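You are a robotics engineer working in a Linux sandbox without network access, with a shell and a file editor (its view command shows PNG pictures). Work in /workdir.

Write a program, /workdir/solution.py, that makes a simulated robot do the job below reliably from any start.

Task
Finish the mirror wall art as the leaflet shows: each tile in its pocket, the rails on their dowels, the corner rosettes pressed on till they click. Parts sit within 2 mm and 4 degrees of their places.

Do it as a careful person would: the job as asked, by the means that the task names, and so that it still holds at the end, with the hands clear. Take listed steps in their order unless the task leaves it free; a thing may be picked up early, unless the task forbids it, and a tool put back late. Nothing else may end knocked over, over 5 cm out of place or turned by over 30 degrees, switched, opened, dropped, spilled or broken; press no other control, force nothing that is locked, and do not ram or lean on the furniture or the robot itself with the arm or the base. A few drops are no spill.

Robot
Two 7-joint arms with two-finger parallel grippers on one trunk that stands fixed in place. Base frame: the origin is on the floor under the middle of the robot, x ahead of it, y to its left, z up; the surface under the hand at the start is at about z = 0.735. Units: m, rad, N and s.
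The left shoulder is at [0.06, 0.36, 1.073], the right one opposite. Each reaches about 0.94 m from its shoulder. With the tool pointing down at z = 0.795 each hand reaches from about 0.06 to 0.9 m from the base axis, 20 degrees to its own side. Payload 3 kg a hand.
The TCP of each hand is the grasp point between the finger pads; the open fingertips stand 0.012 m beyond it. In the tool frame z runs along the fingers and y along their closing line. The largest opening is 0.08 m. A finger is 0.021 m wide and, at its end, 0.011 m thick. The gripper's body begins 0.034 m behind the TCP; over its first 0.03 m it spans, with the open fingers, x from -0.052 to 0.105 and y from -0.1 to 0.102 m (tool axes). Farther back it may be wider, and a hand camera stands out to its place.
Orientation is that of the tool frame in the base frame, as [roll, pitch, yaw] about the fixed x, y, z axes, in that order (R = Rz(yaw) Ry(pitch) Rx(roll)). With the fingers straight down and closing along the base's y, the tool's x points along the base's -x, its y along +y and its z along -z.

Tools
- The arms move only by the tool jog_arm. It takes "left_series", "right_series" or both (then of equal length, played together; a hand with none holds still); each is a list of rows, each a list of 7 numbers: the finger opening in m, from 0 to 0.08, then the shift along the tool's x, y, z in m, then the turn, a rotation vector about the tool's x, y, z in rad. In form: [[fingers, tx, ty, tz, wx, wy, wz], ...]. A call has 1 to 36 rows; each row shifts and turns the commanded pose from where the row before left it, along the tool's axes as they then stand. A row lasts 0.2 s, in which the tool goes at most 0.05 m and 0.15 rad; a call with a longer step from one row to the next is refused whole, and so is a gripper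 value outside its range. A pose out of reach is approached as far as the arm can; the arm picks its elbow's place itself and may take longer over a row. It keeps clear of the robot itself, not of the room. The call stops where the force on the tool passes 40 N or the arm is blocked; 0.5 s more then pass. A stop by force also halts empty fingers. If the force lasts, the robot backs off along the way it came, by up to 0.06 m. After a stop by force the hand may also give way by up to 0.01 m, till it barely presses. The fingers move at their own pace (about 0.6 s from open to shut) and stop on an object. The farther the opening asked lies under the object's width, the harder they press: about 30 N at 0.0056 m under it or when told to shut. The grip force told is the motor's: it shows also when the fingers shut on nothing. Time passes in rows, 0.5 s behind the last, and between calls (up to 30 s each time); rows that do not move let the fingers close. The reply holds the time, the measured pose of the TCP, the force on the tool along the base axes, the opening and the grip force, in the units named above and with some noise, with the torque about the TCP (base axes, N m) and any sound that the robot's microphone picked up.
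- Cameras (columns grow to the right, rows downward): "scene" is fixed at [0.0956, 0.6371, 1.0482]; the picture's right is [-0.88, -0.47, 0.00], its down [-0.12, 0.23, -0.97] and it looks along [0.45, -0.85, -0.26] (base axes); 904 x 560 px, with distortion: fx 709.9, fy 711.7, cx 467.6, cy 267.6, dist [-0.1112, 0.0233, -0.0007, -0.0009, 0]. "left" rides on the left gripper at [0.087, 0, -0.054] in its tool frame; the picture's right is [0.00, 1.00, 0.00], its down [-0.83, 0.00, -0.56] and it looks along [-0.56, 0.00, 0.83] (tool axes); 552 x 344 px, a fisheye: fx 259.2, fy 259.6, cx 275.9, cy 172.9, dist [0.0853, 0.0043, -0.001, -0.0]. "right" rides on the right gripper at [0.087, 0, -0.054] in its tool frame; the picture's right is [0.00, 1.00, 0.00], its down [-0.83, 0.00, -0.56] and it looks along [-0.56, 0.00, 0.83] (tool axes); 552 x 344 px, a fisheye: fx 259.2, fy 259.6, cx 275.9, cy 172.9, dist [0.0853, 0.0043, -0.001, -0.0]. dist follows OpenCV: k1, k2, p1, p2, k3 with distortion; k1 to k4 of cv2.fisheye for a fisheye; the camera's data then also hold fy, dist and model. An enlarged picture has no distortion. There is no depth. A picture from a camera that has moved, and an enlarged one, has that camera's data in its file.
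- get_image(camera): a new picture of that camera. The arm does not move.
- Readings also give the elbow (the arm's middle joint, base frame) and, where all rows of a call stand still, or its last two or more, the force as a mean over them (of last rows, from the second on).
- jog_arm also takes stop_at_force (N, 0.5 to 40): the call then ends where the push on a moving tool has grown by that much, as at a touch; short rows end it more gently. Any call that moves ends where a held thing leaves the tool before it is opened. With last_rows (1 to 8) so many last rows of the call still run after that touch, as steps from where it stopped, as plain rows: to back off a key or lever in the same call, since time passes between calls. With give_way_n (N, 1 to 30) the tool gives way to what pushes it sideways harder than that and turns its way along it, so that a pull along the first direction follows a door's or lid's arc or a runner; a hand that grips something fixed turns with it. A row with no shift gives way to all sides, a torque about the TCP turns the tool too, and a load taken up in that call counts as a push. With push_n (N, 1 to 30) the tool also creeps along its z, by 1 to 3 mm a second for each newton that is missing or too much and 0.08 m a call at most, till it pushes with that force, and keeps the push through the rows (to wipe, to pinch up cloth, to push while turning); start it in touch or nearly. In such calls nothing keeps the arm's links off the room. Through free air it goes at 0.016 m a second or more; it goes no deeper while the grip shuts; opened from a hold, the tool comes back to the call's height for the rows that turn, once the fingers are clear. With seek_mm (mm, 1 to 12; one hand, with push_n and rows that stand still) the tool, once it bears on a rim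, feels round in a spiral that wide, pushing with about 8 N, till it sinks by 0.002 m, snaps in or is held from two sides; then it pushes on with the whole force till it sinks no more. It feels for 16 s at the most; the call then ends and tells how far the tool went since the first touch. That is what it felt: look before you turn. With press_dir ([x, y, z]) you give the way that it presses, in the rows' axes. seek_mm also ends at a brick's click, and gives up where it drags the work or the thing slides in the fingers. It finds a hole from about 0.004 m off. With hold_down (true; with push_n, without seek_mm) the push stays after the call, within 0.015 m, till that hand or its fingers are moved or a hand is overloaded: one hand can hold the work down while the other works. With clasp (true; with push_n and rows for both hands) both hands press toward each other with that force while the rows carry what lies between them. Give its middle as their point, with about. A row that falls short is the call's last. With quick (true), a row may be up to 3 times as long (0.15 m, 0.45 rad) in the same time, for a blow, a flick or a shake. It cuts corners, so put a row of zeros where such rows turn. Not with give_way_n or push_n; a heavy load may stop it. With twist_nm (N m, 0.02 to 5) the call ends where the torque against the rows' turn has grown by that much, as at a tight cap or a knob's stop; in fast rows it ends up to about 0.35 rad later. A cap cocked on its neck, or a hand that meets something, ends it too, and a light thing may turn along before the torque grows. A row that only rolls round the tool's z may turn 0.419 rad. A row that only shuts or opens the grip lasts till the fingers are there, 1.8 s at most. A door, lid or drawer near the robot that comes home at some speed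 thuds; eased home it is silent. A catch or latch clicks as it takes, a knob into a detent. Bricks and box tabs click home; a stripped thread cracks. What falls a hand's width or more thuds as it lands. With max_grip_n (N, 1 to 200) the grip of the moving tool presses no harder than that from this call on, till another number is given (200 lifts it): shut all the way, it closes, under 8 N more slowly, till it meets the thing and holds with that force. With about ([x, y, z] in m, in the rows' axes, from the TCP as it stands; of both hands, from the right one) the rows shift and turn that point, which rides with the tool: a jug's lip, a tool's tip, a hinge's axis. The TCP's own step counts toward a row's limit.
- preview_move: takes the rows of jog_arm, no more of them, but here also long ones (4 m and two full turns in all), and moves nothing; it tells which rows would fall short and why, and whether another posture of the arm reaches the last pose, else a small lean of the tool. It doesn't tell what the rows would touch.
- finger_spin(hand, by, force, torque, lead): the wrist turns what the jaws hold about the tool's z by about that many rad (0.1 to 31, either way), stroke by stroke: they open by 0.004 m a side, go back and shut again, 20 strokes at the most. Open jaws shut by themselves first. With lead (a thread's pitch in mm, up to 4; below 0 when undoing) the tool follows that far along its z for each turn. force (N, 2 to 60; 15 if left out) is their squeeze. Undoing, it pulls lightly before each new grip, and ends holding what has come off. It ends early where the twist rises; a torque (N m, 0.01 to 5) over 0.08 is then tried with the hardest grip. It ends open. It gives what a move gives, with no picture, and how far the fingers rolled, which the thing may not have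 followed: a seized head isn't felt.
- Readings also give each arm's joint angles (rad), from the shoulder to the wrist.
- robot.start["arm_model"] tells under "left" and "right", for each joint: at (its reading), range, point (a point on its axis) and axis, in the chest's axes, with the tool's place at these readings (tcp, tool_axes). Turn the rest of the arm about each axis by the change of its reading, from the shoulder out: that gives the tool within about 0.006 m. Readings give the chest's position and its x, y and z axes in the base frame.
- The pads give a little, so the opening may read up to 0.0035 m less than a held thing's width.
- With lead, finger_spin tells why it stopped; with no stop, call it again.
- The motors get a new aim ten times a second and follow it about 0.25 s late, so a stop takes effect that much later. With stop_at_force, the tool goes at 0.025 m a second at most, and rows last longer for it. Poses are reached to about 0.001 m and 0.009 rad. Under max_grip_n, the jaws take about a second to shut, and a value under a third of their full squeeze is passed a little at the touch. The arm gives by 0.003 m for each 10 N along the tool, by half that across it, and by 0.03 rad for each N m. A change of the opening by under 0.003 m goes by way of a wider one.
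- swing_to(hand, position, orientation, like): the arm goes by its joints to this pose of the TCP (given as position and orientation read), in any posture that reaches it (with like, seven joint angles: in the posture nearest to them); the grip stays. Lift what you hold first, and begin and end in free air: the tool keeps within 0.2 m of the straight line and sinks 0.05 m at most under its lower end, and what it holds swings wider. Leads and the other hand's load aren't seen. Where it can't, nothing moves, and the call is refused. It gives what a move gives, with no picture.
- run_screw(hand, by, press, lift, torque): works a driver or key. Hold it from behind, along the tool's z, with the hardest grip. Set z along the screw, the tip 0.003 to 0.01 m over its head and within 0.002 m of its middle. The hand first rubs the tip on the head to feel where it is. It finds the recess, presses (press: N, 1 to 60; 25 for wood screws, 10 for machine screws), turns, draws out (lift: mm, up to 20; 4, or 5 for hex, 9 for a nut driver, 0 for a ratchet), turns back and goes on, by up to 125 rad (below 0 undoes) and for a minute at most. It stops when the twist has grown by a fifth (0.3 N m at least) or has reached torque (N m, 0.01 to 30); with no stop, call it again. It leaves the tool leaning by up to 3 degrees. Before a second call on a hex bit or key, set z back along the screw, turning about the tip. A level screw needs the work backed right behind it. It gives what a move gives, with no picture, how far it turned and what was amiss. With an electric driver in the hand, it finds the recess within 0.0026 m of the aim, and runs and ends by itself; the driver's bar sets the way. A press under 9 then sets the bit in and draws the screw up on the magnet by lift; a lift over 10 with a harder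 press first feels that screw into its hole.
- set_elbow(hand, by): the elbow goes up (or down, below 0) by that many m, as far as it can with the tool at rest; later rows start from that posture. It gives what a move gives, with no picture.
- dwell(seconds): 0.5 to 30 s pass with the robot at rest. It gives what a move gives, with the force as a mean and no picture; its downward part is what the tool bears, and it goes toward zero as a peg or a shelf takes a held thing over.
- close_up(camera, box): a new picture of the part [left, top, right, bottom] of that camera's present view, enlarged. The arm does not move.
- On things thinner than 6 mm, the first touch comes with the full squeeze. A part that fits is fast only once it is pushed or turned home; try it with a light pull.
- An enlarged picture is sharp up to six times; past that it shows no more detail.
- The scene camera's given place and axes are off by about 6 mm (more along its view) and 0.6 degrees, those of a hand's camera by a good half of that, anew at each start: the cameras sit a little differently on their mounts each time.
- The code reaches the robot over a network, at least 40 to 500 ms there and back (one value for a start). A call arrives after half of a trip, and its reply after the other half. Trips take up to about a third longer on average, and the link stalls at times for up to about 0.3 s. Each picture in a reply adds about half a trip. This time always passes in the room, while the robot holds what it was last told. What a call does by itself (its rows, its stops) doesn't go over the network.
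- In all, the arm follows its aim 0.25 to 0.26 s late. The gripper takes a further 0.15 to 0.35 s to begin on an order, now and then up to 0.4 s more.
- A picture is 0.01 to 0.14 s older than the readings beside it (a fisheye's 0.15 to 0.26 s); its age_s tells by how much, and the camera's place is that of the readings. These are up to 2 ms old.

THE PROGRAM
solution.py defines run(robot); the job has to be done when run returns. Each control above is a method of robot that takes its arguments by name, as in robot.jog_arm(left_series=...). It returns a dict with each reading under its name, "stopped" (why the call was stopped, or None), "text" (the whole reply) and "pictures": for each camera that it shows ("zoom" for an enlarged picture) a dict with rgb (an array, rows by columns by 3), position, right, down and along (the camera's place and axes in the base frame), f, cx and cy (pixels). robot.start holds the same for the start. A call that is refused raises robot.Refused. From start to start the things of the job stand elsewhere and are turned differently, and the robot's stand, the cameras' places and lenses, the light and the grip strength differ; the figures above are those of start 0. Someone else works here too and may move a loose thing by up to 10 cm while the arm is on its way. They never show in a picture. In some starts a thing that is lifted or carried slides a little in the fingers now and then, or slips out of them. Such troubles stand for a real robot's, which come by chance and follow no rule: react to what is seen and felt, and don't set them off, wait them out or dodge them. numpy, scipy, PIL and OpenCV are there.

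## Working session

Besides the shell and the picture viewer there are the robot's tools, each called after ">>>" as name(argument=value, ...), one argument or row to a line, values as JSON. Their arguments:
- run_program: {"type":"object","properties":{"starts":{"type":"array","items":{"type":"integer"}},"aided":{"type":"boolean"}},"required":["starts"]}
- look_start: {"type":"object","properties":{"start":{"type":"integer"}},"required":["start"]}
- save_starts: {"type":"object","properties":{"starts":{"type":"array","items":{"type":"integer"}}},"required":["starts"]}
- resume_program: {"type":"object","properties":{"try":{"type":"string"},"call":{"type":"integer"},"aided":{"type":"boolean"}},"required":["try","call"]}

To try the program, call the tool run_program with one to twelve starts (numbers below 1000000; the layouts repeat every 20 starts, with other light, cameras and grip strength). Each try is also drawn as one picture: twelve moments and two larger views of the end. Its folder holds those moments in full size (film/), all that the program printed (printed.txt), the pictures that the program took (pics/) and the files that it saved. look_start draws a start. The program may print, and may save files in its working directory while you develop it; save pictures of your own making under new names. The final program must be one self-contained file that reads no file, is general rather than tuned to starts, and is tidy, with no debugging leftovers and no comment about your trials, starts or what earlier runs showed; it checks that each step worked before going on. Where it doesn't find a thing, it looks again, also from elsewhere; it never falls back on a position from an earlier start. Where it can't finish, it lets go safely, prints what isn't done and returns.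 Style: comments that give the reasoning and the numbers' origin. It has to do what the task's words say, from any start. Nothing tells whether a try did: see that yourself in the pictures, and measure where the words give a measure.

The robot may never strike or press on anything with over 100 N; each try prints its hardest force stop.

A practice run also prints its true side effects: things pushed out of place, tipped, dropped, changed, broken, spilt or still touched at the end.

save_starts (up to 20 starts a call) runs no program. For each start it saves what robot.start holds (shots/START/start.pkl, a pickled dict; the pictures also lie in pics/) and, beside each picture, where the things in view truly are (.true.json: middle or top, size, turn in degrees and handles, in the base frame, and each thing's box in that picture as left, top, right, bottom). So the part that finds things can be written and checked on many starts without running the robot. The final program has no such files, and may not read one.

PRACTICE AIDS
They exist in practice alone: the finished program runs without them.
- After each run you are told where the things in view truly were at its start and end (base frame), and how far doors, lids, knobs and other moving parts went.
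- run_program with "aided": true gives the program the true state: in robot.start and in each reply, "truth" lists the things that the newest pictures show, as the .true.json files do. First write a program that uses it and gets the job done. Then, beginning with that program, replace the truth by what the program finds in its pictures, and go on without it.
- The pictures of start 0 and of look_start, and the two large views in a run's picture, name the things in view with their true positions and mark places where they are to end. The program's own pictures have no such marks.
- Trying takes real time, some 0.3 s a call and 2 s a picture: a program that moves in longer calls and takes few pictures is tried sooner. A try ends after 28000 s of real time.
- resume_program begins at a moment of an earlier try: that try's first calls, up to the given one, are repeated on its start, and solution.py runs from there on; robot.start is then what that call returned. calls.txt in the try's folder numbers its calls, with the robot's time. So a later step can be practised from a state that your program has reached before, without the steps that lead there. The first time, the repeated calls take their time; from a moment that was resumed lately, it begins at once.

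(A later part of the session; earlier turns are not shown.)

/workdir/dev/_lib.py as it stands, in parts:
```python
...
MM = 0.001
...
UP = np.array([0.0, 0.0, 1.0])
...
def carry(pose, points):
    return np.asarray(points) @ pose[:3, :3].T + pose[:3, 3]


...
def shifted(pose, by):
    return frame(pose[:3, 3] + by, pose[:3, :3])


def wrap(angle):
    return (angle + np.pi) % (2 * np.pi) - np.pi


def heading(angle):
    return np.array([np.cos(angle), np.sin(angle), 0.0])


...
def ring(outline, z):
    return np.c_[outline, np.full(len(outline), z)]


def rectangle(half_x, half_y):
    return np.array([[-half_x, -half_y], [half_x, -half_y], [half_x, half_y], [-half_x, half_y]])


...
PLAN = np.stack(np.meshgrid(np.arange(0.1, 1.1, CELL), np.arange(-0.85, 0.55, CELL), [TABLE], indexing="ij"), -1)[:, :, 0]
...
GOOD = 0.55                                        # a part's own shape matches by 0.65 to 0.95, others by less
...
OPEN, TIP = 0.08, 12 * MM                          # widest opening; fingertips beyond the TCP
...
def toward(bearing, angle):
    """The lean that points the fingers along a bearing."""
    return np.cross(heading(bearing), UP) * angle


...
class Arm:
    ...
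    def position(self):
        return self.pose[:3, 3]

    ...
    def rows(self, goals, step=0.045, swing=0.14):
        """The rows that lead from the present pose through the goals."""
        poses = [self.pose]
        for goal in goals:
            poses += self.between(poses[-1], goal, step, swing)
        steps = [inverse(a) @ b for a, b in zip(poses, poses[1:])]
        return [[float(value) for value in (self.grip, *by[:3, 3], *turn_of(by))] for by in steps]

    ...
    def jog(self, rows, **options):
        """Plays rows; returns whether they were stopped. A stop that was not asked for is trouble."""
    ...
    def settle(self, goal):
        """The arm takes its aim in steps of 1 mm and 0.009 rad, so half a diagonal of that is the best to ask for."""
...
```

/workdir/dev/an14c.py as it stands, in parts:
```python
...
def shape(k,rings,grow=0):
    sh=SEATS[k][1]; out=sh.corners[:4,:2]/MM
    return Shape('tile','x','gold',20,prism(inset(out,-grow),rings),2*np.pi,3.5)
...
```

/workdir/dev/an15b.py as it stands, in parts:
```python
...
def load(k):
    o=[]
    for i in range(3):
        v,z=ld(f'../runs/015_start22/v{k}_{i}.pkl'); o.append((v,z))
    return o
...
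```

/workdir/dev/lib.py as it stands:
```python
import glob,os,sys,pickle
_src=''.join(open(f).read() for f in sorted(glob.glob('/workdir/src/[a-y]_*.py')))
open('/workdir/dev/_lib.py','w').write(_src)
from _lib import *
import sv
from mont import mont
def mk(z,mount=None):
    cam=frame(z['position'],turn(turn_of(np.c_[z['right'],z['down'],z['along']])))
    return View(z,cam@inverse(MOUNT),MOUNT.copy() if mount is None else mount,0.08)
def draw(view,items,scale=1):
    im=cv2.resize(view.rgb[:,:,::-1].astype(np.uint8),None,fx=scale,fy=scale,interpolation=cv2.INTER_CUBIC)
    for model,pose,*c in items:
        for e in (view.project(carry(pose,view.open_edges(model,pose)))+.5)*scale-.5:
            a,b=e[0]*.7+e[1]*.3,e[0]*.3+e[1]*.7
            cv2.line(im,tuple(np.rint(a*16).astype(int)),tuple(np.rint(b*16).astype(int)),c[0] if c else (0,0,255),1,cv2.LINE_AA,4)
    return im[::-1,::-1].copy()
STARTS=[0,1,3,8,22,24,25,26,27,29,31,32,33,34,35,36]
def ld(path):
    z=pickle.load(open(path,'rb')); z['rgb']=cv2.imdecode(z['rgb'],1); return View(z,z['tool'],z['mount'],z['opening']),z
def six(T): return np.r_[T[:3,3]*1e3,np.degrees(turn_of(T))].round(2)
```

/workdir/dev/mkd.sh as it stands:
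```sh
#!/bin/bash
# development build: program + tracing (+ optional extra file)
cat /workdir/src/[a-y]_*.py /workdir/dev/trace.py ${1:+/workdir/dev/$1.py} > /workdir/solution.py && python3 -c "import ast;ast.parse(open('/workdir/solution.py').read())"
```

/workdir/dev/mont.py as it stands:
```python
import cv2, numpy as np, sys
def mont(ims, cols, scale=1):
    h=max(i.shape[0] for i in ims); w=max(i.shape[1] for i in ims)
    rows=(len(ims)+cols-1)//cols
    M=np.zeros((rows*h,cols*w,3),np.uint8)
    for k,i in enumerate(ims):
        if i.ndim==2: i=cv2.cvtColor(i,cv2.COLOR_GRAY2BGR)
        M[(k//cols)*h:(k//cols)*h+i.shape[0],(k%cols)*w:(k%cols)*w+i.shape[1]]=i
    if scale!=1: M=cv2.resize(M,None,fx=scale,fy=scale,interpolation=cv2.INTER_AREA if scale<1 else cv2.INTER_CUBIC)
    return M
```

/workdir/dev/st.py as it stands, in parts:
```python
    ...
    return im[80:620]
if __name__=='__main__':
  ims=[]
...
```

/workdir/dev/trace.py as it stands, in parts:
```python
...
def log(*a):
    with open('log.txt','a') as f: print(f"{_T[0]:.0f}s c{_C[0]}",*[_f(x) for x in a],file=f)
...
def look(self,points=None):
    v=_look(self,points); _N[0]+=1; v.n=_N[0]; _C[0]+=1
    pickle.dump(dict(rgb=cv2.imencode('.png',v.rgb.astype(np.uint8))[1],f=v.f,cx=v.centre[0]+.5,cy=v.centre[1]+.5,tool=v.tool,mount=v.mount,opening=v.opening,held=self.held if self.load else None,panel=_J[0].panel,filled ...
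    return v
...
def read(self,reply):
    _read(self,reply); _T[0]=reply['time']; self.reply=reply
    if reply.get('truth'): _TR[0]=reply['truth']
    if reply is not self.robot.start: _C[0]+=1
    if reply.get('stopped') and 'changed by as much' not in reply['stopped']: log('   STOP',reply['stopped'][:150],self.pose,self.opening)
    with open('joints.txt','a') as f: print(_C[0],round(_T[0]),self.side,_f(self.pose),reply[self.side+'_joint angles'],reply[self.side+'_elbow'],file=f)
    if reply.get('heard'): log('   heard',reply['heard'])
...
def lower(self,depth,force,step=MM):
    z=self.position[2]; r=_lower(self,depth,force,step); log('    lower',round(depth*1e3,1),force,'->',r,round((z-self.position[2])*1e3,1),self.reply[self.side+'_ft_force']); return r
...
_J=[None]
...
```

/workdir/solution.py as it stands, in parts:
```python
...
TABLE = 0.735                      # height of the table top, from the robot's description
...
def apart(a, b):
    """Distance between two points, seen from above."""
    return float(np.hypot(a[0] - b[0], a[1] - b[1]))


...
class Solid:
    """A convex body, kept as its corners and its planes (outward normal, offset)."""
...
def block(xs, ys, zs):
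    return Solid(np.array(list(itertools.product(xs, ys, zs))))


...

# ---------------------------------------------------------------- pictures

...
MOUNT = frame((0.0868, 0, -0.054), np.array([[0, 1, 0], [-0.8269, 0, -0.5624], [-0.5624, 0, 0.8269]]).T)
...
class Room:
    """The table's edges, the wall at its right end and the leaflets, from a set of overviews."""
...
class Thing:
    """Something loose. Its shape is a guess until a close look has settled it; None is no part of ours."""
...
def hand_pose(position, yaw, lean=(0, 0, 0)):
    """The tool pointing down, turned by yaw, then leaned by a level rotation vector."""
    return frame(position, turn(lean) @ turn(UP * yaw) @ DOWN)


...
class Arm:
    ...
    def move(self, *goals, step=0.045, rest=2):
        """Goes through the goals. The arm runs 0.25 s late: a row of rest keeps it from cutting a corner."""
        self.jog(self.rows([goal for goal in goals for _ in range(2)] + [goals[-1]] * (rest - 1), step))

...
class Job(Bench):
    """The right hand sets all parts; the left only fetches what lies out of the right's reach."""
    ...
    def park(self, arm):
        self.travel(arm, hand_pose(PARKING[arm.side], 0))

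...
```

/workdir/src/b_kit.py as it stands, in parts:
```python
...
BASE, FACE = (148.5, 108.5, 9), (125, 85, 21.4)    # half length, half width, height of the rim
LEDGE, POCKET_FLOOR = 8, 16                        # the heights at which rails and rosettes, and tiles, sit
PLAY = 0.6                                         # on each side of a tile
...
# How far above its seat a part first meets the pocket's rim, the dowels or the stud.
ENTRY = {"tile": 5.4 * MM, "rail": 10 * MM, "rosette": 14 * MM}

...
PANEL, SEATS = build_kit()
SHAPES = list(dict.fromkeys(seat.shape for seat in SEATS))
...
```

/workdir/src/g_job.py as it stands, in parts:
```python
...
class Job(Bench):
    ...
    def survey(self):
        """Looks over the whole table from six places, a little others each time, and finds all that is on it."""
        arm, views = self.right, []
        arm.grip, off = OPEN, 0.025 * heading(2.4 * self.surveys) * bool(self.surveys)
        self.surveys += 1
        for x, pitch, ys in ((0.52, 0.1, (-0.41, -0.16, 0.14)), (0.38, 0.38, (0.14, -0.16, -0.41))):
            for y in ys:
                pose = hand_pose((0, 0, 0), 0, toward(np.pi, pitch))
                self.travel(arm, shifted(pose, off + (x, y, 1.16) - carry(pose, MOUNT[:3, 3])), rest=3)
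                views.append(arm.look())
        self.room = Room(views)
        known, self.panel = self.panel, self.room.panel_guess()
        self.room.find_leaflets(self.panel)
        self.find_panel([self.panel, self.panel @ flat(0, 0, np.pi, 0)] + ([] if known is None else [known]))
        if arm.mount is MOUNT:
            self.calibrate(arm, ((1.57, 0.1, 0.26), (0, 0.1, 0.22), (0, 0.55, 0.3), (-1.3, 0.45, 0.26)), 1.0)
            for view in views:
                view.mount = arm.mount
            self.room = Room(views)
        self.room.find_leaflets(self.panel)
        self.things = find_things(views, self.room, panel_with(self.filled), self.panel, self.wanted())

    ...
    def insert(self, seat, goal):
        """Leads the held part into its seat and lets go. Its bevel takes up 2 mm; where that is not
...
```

```bash
cd /workdir; tail -n +50 runs/017_start24/log.txt | cut -c1-200 | head -50; grep right runs/017_start24/joints.txt | awk 'NR%4==0' | cut -c1-160
```

```text
184s c84     lower 22.0 6 -> False 20.7 [0.7, 0.5, 0.2]
190s c88   held [0.6, 0.0, 18.1] 0.029 40.7
190s c88 insert seat1 [348.0, -217.5, 751.0, -74.9]
194s c90     fit v25 gold tile 60 x 30 0.651 [0.7, 0.1, 0.0, -0.0, -0.0, 0.0]
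194s c90     fit v25 gold tile 60 x 30 0.679 [1.2, 0.1, 0.5, -0.0, 0.1, 0.0]
194s c90     fit v25 panel 0.728 [-0.3, -0.1, -0.0, -0.0, -0.0, 0.1]
201s c94     lower 8.9 4 -> True 8.8 [-0.5, 0.0, 0.7]
201s c94   push True [-0.0, -0.5, -0.4, -0.2, 0.1, -0.1]
208s c98     fit v26 panel 0.807 [0.5, -0.2, -0.0, -0.0, -0.0, -0.1]
208s c98     fit v26 gold tile 60 x 30 0.664 [-0.5, -0.4, -0.0, 0.0, 0.0, -0.0]
208s c98   check seat1 True
212s c100  inspect v27 <silver tile 53 x 30 0.69 [0.29, 0.064]> True [290.0, 64.3, 735.0, 80.0] [[0.42, 'silver tile 45 x 24']]
212s c101    cannot follow right [0.86, 0.86, 0.86, 0.0, 0.0] [3.46, 3.46, 3.46, 1.23, 1.23]
212s c102 take right <silver tile 53 x 30 0.69 [0.29, 0.064]> [0.0, 0.0, 18.2, 180.0] 0.042
218s c104     fit v28 silver tile 53 x 30 0.763 [0.2, 0.0, -0.0, -0.0, 0.0, 0.1]
224s c107     lower 22.0 6 -> False 22.9 [-0.1, -0.6, 0.2]
229s c110   held [0.1, 0.0, 18.5] 0.029 41.3
229s c110 insert seat0 [334.6, -169.1, 751.0, -74.8]
236s c112     fit v29 silver tile 53 x 30 0.711 [-0.3, 0.1, 0.0, 0.0, 0.0, -0.0]
236s c112     fit v29 panel 0.691 [0.6, -0.0, -0.0, -0.0, -0.0, -0.0]
241s c114     lower 8.8 4 -> True 8.6 [0.4, 0.2, 0.2]
241s c114   push True [-0.1, 0.5, -0.3, 0.1, -0.1, -0.2]
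248s c118     fit v30 panel 0.713 [-0.6, -0.1, -0.0, -0.0, 0.0, -0.0]
248s c118     fit v30 silver tile 53 x 30 0.762 [0.1, 0.2, -0.0, -0.0, 0.0, -0.8]
248s c118   check seat0 True
253s c120  inspect v31 <black tile 40 x 20 0.68 [0.513, -0.061]> True [512.8, -61.2, 735.0, -76.8] [[0.39, 'gold tile 47 x 20']]
258s c122  inspect v32 <gold tile 47 x 20 0.78 [0.608, 0.153]> True [607.6, 153.3, 734.6, 64.7] [[0.46, 'gold tile 58 x 24']]
258s c122 bring_near <gold tile 47 x 20 0.78 [0.608, 0.153]>
258s c122 TROUBLE the gold tile 47 x 20 is out of the hands' reach
258s c122 survey
292s c136     fit v39 panel 0.84 [-0.0, -1.1, 0.0, 0.0, -0.0, 0.1]
292s c136     fit v39 panel 0.677 [0.0, 1.1, 0.0, -0.0, 0.0, 0.1]
292s c136     fit v39 panel 0.839 [0.4, 0.1, 0.0, 0.0, -0.0, 0.0]
292s c136  room 0.21 -0.638 4 [354.6, -243.3, 735.0, -86.9] <black tile 55 x 24 0.77 [0.506, 0.153]> <long rail 0.75 [0.362, -0.436]> <rosette 0.68 [0.519, -0.191]> <silver tile 57 x 20 0.60 [0.478, 0
307s c138  inspect v40 <black tile 40 x 20 0.67 [0.513, -0.061]> True [512.8, -61.2, 735.0, -76.4] [[0.39, 'gold tile 47 x 20']]
312s c140  inspect v41 <gold tile 47 x 20 0.76 [0.608, 0.153]> True [607.5, 153.5, 734.6, 64.7] [[0.47, 'gold tile 58 x 24']]
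312s c140 bring_near <gold tile 47 x 20 0.76 [0.608, 0.153]>
312s c140 TROUBLE the gold tile 47 x 20 is out of the hands' reach
312s c140 survey
346s c154     fit v48 panel 0.844 [-0.2, 1.9, -0.0, 0.0, -0.0, 0.1]
346s c154     fit v48 panel 0.69 [0.2, -2.0, 0.0, -0.0, 0.0, 0.1]
346s c154     fit v48 panel 0.845 [-0.3, 0.1, -0.0, 0.0, -0.0, -0.0]
346s c154  room 0.21 -0.638 4 [354.7, -243.0, 735.0, -86.9] <rosette 0.64 [0.519, -0.19]> <long rail 0.76 [0.361, -0.436]> <black tile 55 x 24 0.77 [0.506, 0.153]> <silver tile 45 x 24 0.68 [0.423, 0.
363s c156  inspect v49 <black tile 40 x 20 0.71 [0.513, -0.061]> True [512.9, -60.7, 735.0, -76.4] [[0.41, 'gold tile 47 x 20']]
368s c158  inspect v50 <gold tile 47 x 20 0.76 [0.607, 0.153]> True [607.2, 153.2, 734.6, 64.7] [[0.45, 'gold tile 58 x 24']]
368s c158 bring_near <gold tile 47 x 20 0.76 [0.607, 0.153]>
368s c158 TROUBLE the gold tile 47 x 20 is out of the hands' reach
368s c158 survey
402s c172     fit v57 panel 0.833 [-0.1, -1.0, 0.0, 0.0, -0.0, 0.1]
402s c172     fit v57 panel 0.671 [0.1, 0.9, 0.0, -0.0, 0.0, 0.1]
6 13 right [602.2, 137.8, 1097.2, 180.0] [0.517, 0.792, 0.414, 0.852, -0.213, 1.616, 0.826] [0.2864, -0.1931, 1.2399]
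14 29 right [330.8, -241.8, 965.1, -180.0] [0.026, -0.485, 0.339, 2.786, 0.278, 1.127, 0.148] [-0.0155, -0.3374, 1.3903]
22 52 right [362.9, -260.9, 924.3, 105.9] [-0.094, -0.394, 0.265, 2.894, 0.759, 0.848, 0.867] [0.0127, -0.3321, 1.3917]
30 87 right [346.5, 187.6, 774.6, -110.9] [0.538, 0.787, 0.559, 1.892, -0.667, 0.651, 0.304] [0.2694, -0.1843, 1.2441]
34 98 right [371.4, -311.6, 783.8, -74.9] [-0.649, 0.23, 0.543, 2.866, -0.995, 0.136, -0.962] [0.1995, -0.4103, 1.3639]
39 106 right [374.9, -312.4, 771.5, -74.9] [-0.576, 0.295, 0.445, 2.82, -1.114, 0.126, -0.873] [0.2168, -0.4193, 1.353]
45 113 right [374.1, -309.6, 773.9, -74.9] [-0.579, 0.281, 0.468, 2.829, -1.077, 0.136, -0.89] [0.2119, -0.4194, 1.3575]
50 121 right [374.2, -311.0, 770.6, -74.4] [-0.559, 0.297, 0.429, 2.819, -1.129, 0.12, -0.862] [0.2194, -0.415, 1.3547]
56 135 right [419.0, 27.2, 857.6, -132.9] [-1.236, -0.934, 1.936, 1.998, 0.869, 1.283, -0.572] [0.0448, -0.0765, 1.2387]
63 146 right [414.8, 20.0, 775.0, -55.3] [-1.37, -0.777, 2.274, 2.213, 1.058, 0.654, -2.058] [0.0701, -0.0927, 1.2583]
67 153 right [414.6, 19.9, 753.2, -54.8] [-1.415, -0.819, 2.328, 2.189, 1.11, 0.637, -2.101] [0.0757, -0.087, 1.2512]
72 162 right [361.5, -266.6, 776.2, -74.5] [-1.482, -0.504, 2.136, 2.791, 1.415, 0.424, -2.529] [0.1126, -0.166, 1.3296]
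76 170 right [361.4, -265.4, 768.9, -75.0] [-1.513, -0.532, 2.176, 2.775, 1.482, 0.433, -2.567] [0.1159, -0.1541, 1.3189]
83 182 right [284.2, -13.8, 774.6, -88.7] [-0.86, -0.773, 2.084, 2.52, 1.347, 0.677, -1.504] [-0.0477, -0.1219, 1.2712]
87 188 right [284.4, -14.0, 752.7, -88.7] [-0.916, -0.82, 2.157, 2.491, 1.421, 0.667, -1.55] [-0.0445, -0.1095, 1.2559]
92 197 right [347.7, -215.0, 776.7, -74.4] [-1.216, -0.616, 2.053, 2.772, 1.48, 0.536, -2.386] [0.0531, -0.1317, 1.3081]
96 205 right [348.3, -215.3, 798.6, -74.9] [-1.108, -0.555, 1.911, 2.808, 1.347, 0.538, -2.292] [0.0461, -0.1567, 1.3282]
105 220 right [289.2, 65.7, 775.7, -99.9] [-0.815, -1.018, 2.011, 2.3, 1.375, 0.902, -1.176] [-0.083, -0.1032, 1.2103]
109 227 right [290.6, 64.5, 753.6, -99.9] [-0.862, -1.045, 2.068, 2.278, 1.428, 0.883, -1.208] [-0.0775, -0.0869, 1.1968]
114 241 right [335.0, -169.8, 769.2, 105.0] [-0.887, -1.056, 1.93, 2.728, 1.67, 0.956, 0.901] [-0.0648, -0.0889, 1.2034]
119 253 right [516.1, -57.3, 857.7, -146.4] [-1.567, -0.89, 2.018, 1.923, 0.803, 1.269, -0.525] [0.1311, -0.0917, 1.2438]
127 274 right [582.1, 154.9, 1098.7, -179.9] [-1.888, -1.004, 1.953, 0.852, 0.956, 1.778, 0.478] [0.2194, -0.1144, 1.2182]
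135 292 right [329.0, -242.6, 963.4, 179.6] [-0.684, -0.866, 1.051, 2.74, 0.738, 1.393, -0.262] [-0.0601, -0.1706, 1.3085]
143 323 right [605.5, -186.4, 1099.9, 180.0] [-1.593, -0.632, 1.604, 1.794, 0.63, 1.47, -0.127] [0.1475, -0.1732, 1.3262]
151 339 right [443.8, -436.6, 1072.7, -179.9] [-1.173, -0.408, 0.915, 2.279, 0.194, 1.492, -0.41] [0.0893, -0.2609, 1.3851]
159 375 right [622.3, -391.0, 1095.7, -179.7] [-1.904, -0.506, 1.637, 1.854, 0.489, 1.382, -0.412] [0.1885, -0.2372, 1.3458]
167 391 right [459.6, -138.6, 1078.6, -179.8] [-1.089, -0.464, 1.361, 2.056, 0.508, 1.611, 0.066] [0.0735, -0.211, 1.3617]
175 424 right [563.1, 115.3, 842.9, -137.1] [-1.611, -0.922, 2.271, 1.758, 1.066, 0.695, -0.613] [0.1363, -0.0806, 1.2212]
183 444 right [416.5, 136.4, 1077.3, -179.6] [-1.388, -0.7, 1.897, 1.517, 0.838, 1.742, 0.466] [0.0974, -0.1257, 1.2979]
191 472 right [517.3, -57.5, 855.4, -146.6] [-1.674, -0.749, 2.173, 1.946, 0.644, 1.157, -0.426] [0.1538, -0.1182, 1.2732]
199 493 right [617.8, 123.6, 1097.0, 179.8] [-2.025, -0.97, 2.114, 0.791, 0.834, 1.756, 0.468] [0.2483, -0.1356, 1.2148]
207 511 right [324.6, -241.3, 967.1, -179.9] [-0.583, -0.792, 0.958, 2.759, 0.672, 1.346, -0.201] [-0.0635, -0.1962, 1.3302]
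```

```bash
cd /workdir
cd dev; cat > plan.py <<'E'
from lib import *
def plan(path,scale=900):
    z=pickle.load(open(path,'rb'))
    im=np.full((int(1.0*scale),int(1.4*scale),3),255,np.uint8)
    def px(p): p=np.atleast_2d(p); return np.rint(np.c_[(0.55-p[:,1])*scale,(1.1-p[:,0])*scale]).astype(np.int32)
    inl=np.unpackbits(z['inland'])[:PLAN.shape[0]*PLAN.shape[1]].reshape(PLAN.shape[:2])>0
    q=px(PLAN[inl]).clip(0,[im.shape[1]-1,im.shape[0]-1]); im[q[:,1],q[:,0]]=(255,230,200)
    for l in z['leaflets']: cv2.polylines(im,[cv2.convexHull(px(l))],True,(0,0,255),1); cv2.line(im,*map(tuple,px(l[[0,4]])),(0,0,255),3)
    cv2.polylines(im,[px(carry(z['panel'],ring(rectangle(.149,.109),0)))],True,(0,0,0),1)
    cv2.line(im,*map(tuple,px([[0,z['end']],[1.1,z['end']]])),(0,0,0),2)
    for g,c in z['things']:
        good=g and g[0][0]>GOOD
        cv2.polylines(im,[cv2.convexHull(px(c))],True,(0,140,0) if good else (200,0,200),1)
        if g: cv2.putText(im,f"{g[0][1][0]}{g[0][1][-7:].replace(' ','')} {g[0][0]:.2f}",tuple(px(c.mean(0))[0]+[-30,-18]),0,.35,(0,0,0))
    return im
if __name__=='__main__': cv2.imwrite('o.png',plan(sys.argv[1]))
E
python3 plan.py ../runs/017_start24/survey2.pkl; python3 - <<'E'
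import sys; sys.path.insert(0,'/workdir/dev')
from lib import *
ims=[ld(f'/workdir/runs/017_start24/v{n}.pkl')[0].rgb[::-1,::-1,::-1].astype(np.uint8) for n in range(33,39)]
cv2.imwrite('/workdir/dev/o2.png',cv2.resize(np.vstack([np.hstack(ims[2::-1]),np.hstack(ims[3:])]),None,fx=.8,fy=.8))
E
```

```text
(no output)
```

View /workdir/dev/o.png

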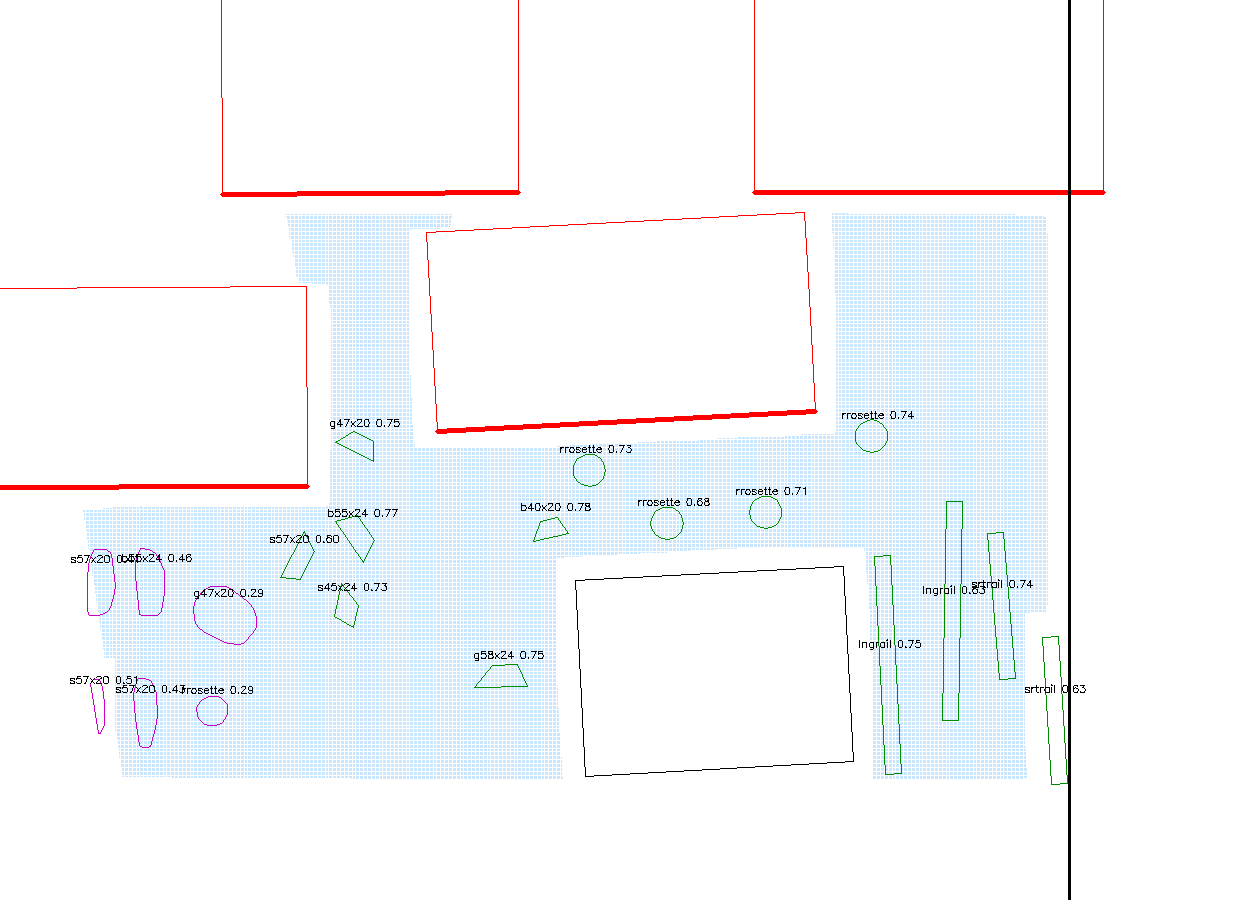

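View /workdir/dev/o2.png

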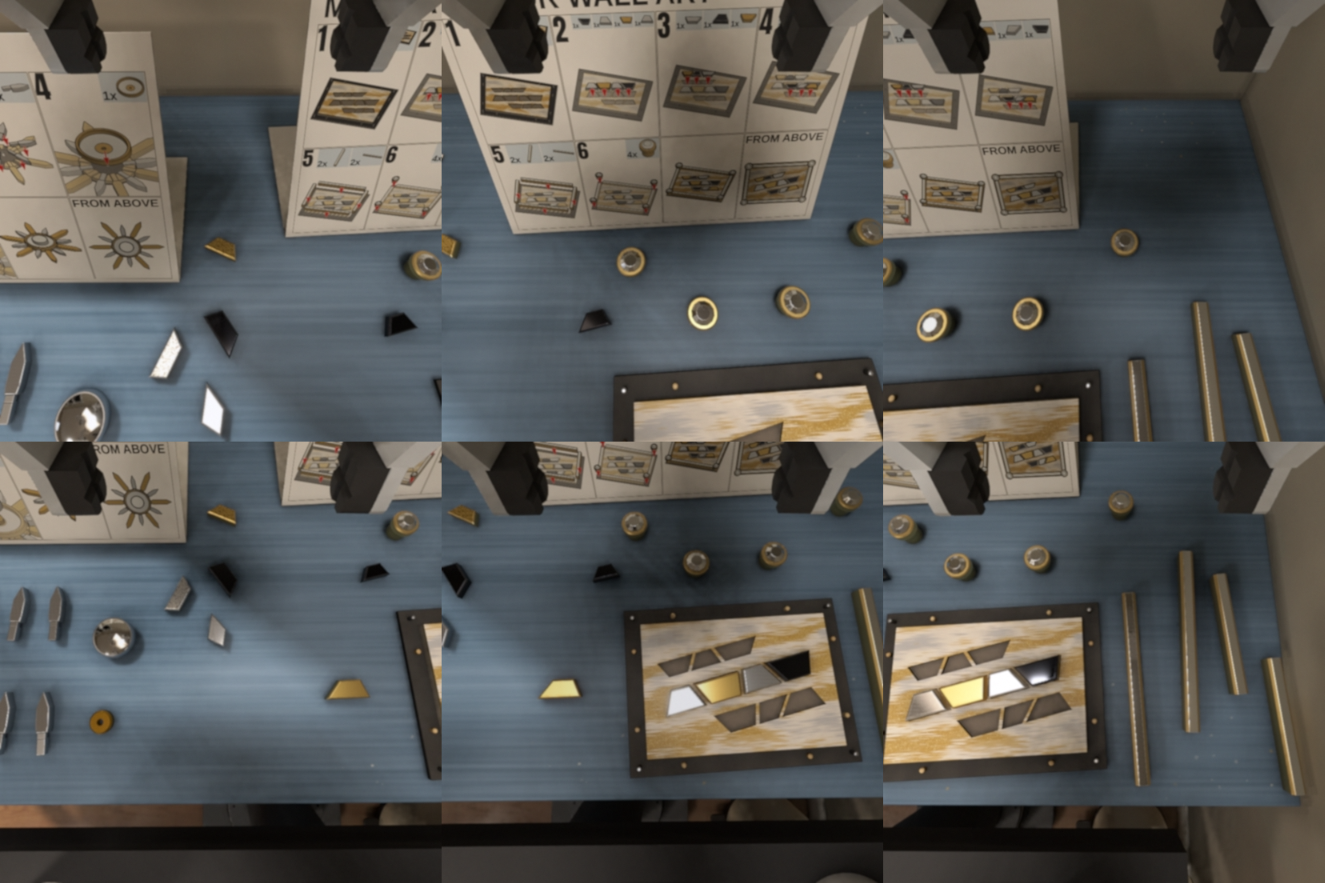

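```bash
cd /workdir; cat >> dev/trace.py <<'E'

def _state(j):
    def arm(a): return dict(mount=None if a.mount is MOUNT else a.mount,offset=a.offset,reply={k:v for k,v in a.reply.items() if k!='pictures'},grip=a.grip)
    r=j.room
    return dict(start={k:v for k,v in j.right.robot.start.items()},panel=j.panel,filled=[SEATS.index(s) for s in j.filled],surveys=j.surveys,working=j.working.side,
        left=arm(j.left),right=arm(j.right),room={k:(np.packbits(v) if getattr(v,'dtype',0)==bool else v) for k,v in r.__dict__.items() if k not in('wall','slab','leaflets')},
        leaflets=[l.corners for l in r.leaflets],wall=r.wall.corners,
        things=[([(m,s.name,p) for m,s,p in t.guesses],t.solid.corners,t.settled,t.looks,t.match,t.shape and t.shape.name,t.pose) for t in j.things],c=_C[0],n=_N[0])
_mn=Job.mount_next
def _mount_next(self,step):
    s=_state(self)
    if not os.path.exists('start.pkl'): pickle.dump(s['start'],open('start.pkl','wb'))
    del s['start']; pickle.dump(s,open(f'state{_C[0]}.pkl','wb')); log('state',len(self.filled))
    return _mn(self,step)
import os
Job.mount_next=_mount_next
class _Proxy:
    def __init__(s,r,start): s.__dict__.update(_r=r,start=start)
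    def __getattr__(s,k): return getattr(s._r,k)
def _restore(robot,path):
    s=pickle.load(open(path,'rb')); start=pickle.load(open(os.path.dirname(path)+'/start.pkl','rb'))
    j=Job(_Proxy(robot,start)); _J[0]=j; names={x.name:x for x in SHAPES}
    j.panel,j.filled,j.surveys,j.working=s['panel'],[SEATS[i] for i in s['filled']],s['surveys'],getattr(j,s['working'])
    for a in (j.left,j.right):
        z=s[a.side]; a.mount=MOUNT if z['mount'] is None else z['mount']; a.read(z['reply']); a.grip=z['grip']
    j.room=r=Room.__new__(Room)
    for k,v in s['room'].items(): setattr(r,k,np.unpackbits(v)[:PLAN.shape[0]*PLAN.shape[1]].reshape(PLAN.shape[:2])>0 if getattr(v,'dtype',0)==np.uint8 else v)
    r.wall=Solid(s['wall']); r.slab=block((-1,2),(-2,2),(0,TABLE)); r.leaflets=[Solid(c) for c in s['leaflets']]
    for g,c,settled,looks,m,name,pose in s['things']:
        t=Thing([(a,names[b],p) for a,b,p in g],Solid(c)); t.settled,t.looks,t.match,t.shape,t.pose=settled,looks,m,names.get(name),pose; j.things.append(t)
    _C[0],_N[0]=s['c'],s['n']
    pickle.dump(start,open('start.pkl','wb'))
    return j
E
sed -i 's/LEDGE, POCKET_FLOOR = 8, 16 /LEDGE, POCKET_FLOOR = 9, 16 /; s/"rail": 10 \* MM, "rosette": 14 \* MM/"rail": 9 * MM, "rosette": 13 * MM/' src/b_kit.py
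cat > dev/xdrag.py <<'E'
def truth(robot,arm,name,near):
    r=robot.get_image(camera='right')
    c=[t for t in r['truth'] if name in str(t.get('name',t.get('what','')))]
    if not c: log(r['truth'][:1]); return
    t=min(c,key=lambda t:apart(t['middle'],near)); return t
def run(robot):
    j=Job(robot); _J[0]=j; arm=j.right
    j.park(j.left); j.working=arm
    arm.move(hand_pose((0.5,-0.3,0.95),0))
    r=robot.get_image(camera='right'); log(r['truth'][11:13])
    p=np.array([0.532,-0.424,0.746]); yaw=0.0
    for lean,behind,push,cam,way,dist in ((0.35,3,4,0,-1,.02),(0.35,3,10,0,1,.02),(0.35,7,4,0,1,.02),(0.35,7,10,0,-1,.02),(0.6,7,8,0,1,.02),(0.6,0,8,0,-1,.02)):
        t=truth(robot,arm,'long frame rail',p); log('before',t)
        break
E
dev/mkd.sh xdrag; sed -i 's/^x//' solution.py; cat shots/2/pics/*right*.true.json | head -c 900
```

```text
{"time_s": 0.0, "things": [{"name": "painted art panel", "centre": [0.52, -0.246, 0.745], "size": [0.298, 0.218, 0.021], "yaw": -91.0, "tilt": 0, "foot_top_z": [0.735, 0.756], "box": [288, 17, 499, 165]}, {"name": "gold mirror tile", "centre": [0.56, 0.038, 0.742], "size": [0.047, 0.02, 0.014], "yaw": 77.0, "tilt": 0, "foot_top_z": [0.735, 0.749], "box": [505, 123, 526, 140]}, {"name": "black mirror tile", "centre": [0.526, 0.158, 0.742], "size": [0.04, 0.02, 0.014], "yaw": -17.0, "tilt": 0, "foot_top_z": [0.735, 0.749], "box": [546, 107, 563, 130]}, {"name": "silver mirror tile", "centre": [0.743, 0.126, 0.742], "size": [0.057, 0.02, 0.014], "yaw": 119.0, "tilt": 0, "foot_top_z": [0.735, 0.749], "box": [495, 194, 518, 212]}, {"name": "silver mirror tile", "centre": [0.409, 0.055, 0.742], "size": [0.053, 0.03, 0.014], "yaw": 97.0, "tilt": 0, "foot_top_z": [0.735, 0.749], "box": [530, 41,
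```

```bash
cd /workdir; cat > dev/xdrag.py <<'E'
def truth(robot,name,near):
    r=robot.get_image(camera='right')
    c=[t for t in r['truth'] if name in t['name']]
    t=min(c,key=lambda t:apart(t['centre'],near)); return np.array(t['centre']),np.radians(t['yaw']),t['tilt']
def run(robot):
    import pickle
    start=pickle.load(open('/workdir/shots/2/start.pkl','rb'))
    j=Job(_Proxy(robot,start)); _J[0]=j; arm=j.right; arm.read(robot.start)
    p=np.array([0.546,-0.556,0.746]); arm.grip=0
    for lean,behind,push,cam,step in EXP:
        p,yaw,_=truth(robot,'short frame rail',p)
        way=np.pi/2+wrap(2*yaw)/2
        tool=hand_pose((0,0,0),way+np.pi*cam,toward(way+np.pi,lean))
        edge=carry(tool,[(-10.5*MM,0,TIP),(10.5*MM,0,TIP)])
        top=np.array([*p[:2],TABLE+.022])
        tool=shifted(tool,top-heading(way)*behind*MM-(edge[edge[:,2].argmin()] if lean else edge.mean(0)))
        arm.move(shifted(tool,UP*0.03)); arm.move(shifted(tool,UP*0.01)); arm.settle(shifted(tool,UP*0.01))
        arm.lower(0.016,2); z=arm.position[2]
        s,down=arm.pose,[float(v) for v in -arm.pose[2,:3]]
        arm.jog(arm.rows([s]*4+[shifted(s,heading(way)*0.025)]*3,step*MM),push_n=push,press_dir=down)
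        f=arm.reply['right_ft_force']; e=arm.position-s[:3,3]; log(arm.reply['text'][:300]); arm.look()
        arm.move(shifted(arm.pose,UP*0.02),step=5*MM)
        q,y2,tilt=truth(robot,'short frame rail',p)
        print(lean,behind,push,cam,step,'touch',round((z-tool[2,3])*1e3,1),'hand',(e*1e3).round(1),'F',f,'rail',((q-p)*1e3).round(0),round(np.degrees(y2-yaw)),tilt); p=q
EXP=[(0.5,3,4,0,4),(0.5,3,10,0,4),(0.5,7,4,0,4),(0.5,7,10,0,4),(0.5,0,10,0,4)]
E
dev/mkd.sh xdrag
```

```text
(no output)
```

>>> resume_program(
  try="017_start22",
  call=336,
  aided=true,
)

```text
start 22: the program ran to its end; ended at 715 s after 42 calls; force stops 0; side effects: none; picture: runs/018_start22/film.png
truly, at the start (base frame, m): painted art panel middle [0.52, -0.246, 0.745], turned -91.0 degrees; gold mirror tile middle [0.56, 0.038, 0.742], turned 77.0 degrees; black mirror tile middle [0.526, 0.158, 0.742], turned -17.0 degrees; silver mirror tile middle [0.743, 0.126, 0.742], turned 119.0 degrees; silver mirror tile middle [0.409, 0.055, 0.742], turned 97.0 degrees; gold mirror tile middle [0.415, 0.238, 0.742], turned -152.0 degrees; silver mirror tile middle [0.473, 0.059, 0.742], turned -129.0 degrees; black mirror tile middle [0.709, -0.053, 0.742], turned 150.0 degrees; black mirror tile middle [0.39, 0.152, 0.742], turned 126.0 degrees; silver mirror tile middle [0.732, 0.06, 0.742], turned -153.0 degrees; gold mirror tile middle [0.45, -0.041, 0.742], turned -28.0 degrees; long frame rail middle [0.532, -0.424, 0.746], turned 0.0 degrees; long frame rail middle [0.567, -0.473, 0.746], turned -5.0 degrees; short frame rail middle [0.546, -0.556, 0.746], turned 0.0 degrees; short frame rail middle [0.539, -0.612, 0.746], turned 8.0 degrees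; corner rosette middle [0.639, 0.024, 0.754], turned 89.0 degrees
truly, at the end (base frame, m): painted art panel middle [0.542, -0.334, 0.76], turned -3.0 degrees; gold mirror tile middle [0.465, -0.301, 0.768], turned 8.0 degrees; black mirror tile middle [0.501, -0.296, 0.768], turned 8.0 degrees; silver mirror tile middle [0.547, -0.289, 0.767], turned 8.0 degrees; silver mirror tile middle [0.467, -0.343, 0.773], turned 8.0 degrees; gold mirror tile middle [0.514, -0.336, 0.773], turned 8.0 degrees; silver mirror tile middle [0.569, -0.328, 0.772], turned 8.0 degrees; black mirror tile middle [0.623, -0.321, 0.777], turned 19.0 degrees; black mirror tile middle [0.384, 0.148, 0.742], turned 127.0 degrees; silver mirror tile middle [0.678, 0.07, 0.742], turned -153.0 degrees; gold mirror tile middle [0.45, -0.04, 0.742], turned -27.0 degrees; long frame rail middle [0.53, -0.389, 0.747], turned 5.0 degrees; long frame rail middle [0.57, -0.435, 0.746], turned -5.0 degrees; short frame rail middle [0.55, -0.453, 0.744], turned -5.0 degrees; short frame rail middle [0.539, -0.612, 0.746], turned 8.0 degrees; corner rosette middle [0.639, 0.024, 0.754], turned 89.0 degrees
0.5 3 4 0 4 touch 0.1 hand [ 0.8 25.7 -0.1] F [-0.2, 0.8, 2.3] rail [ 0. 20. -2.] 0 90
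0.5 3 10 0 4 touch -4.0 hand [ 0.6 23.3 -0.7] F [-0.9, -3.1, 9.1] rail [ 0. 23.  0.] 0 90
0.5 7 4 0 4 touch -4.0 hand [-0.1 23.3 -0.2] F [-0.2, -3.5, 3.8] rail [ 0. 16.  0.] 0 90
0.5 7 10 0 4 touch -3.9 hand [ 0.9 23.4 -0.6] F [1.4, -6.5, 8.3] rail [ 2. 20.  0.] -5 90
0.5 0 10 0 4 touch -2.2 hand [ 3.3 22.7 -2.3] F [-0.1, -5.1, 12.4] rail [ 2. 24.  0.] 0 90
```

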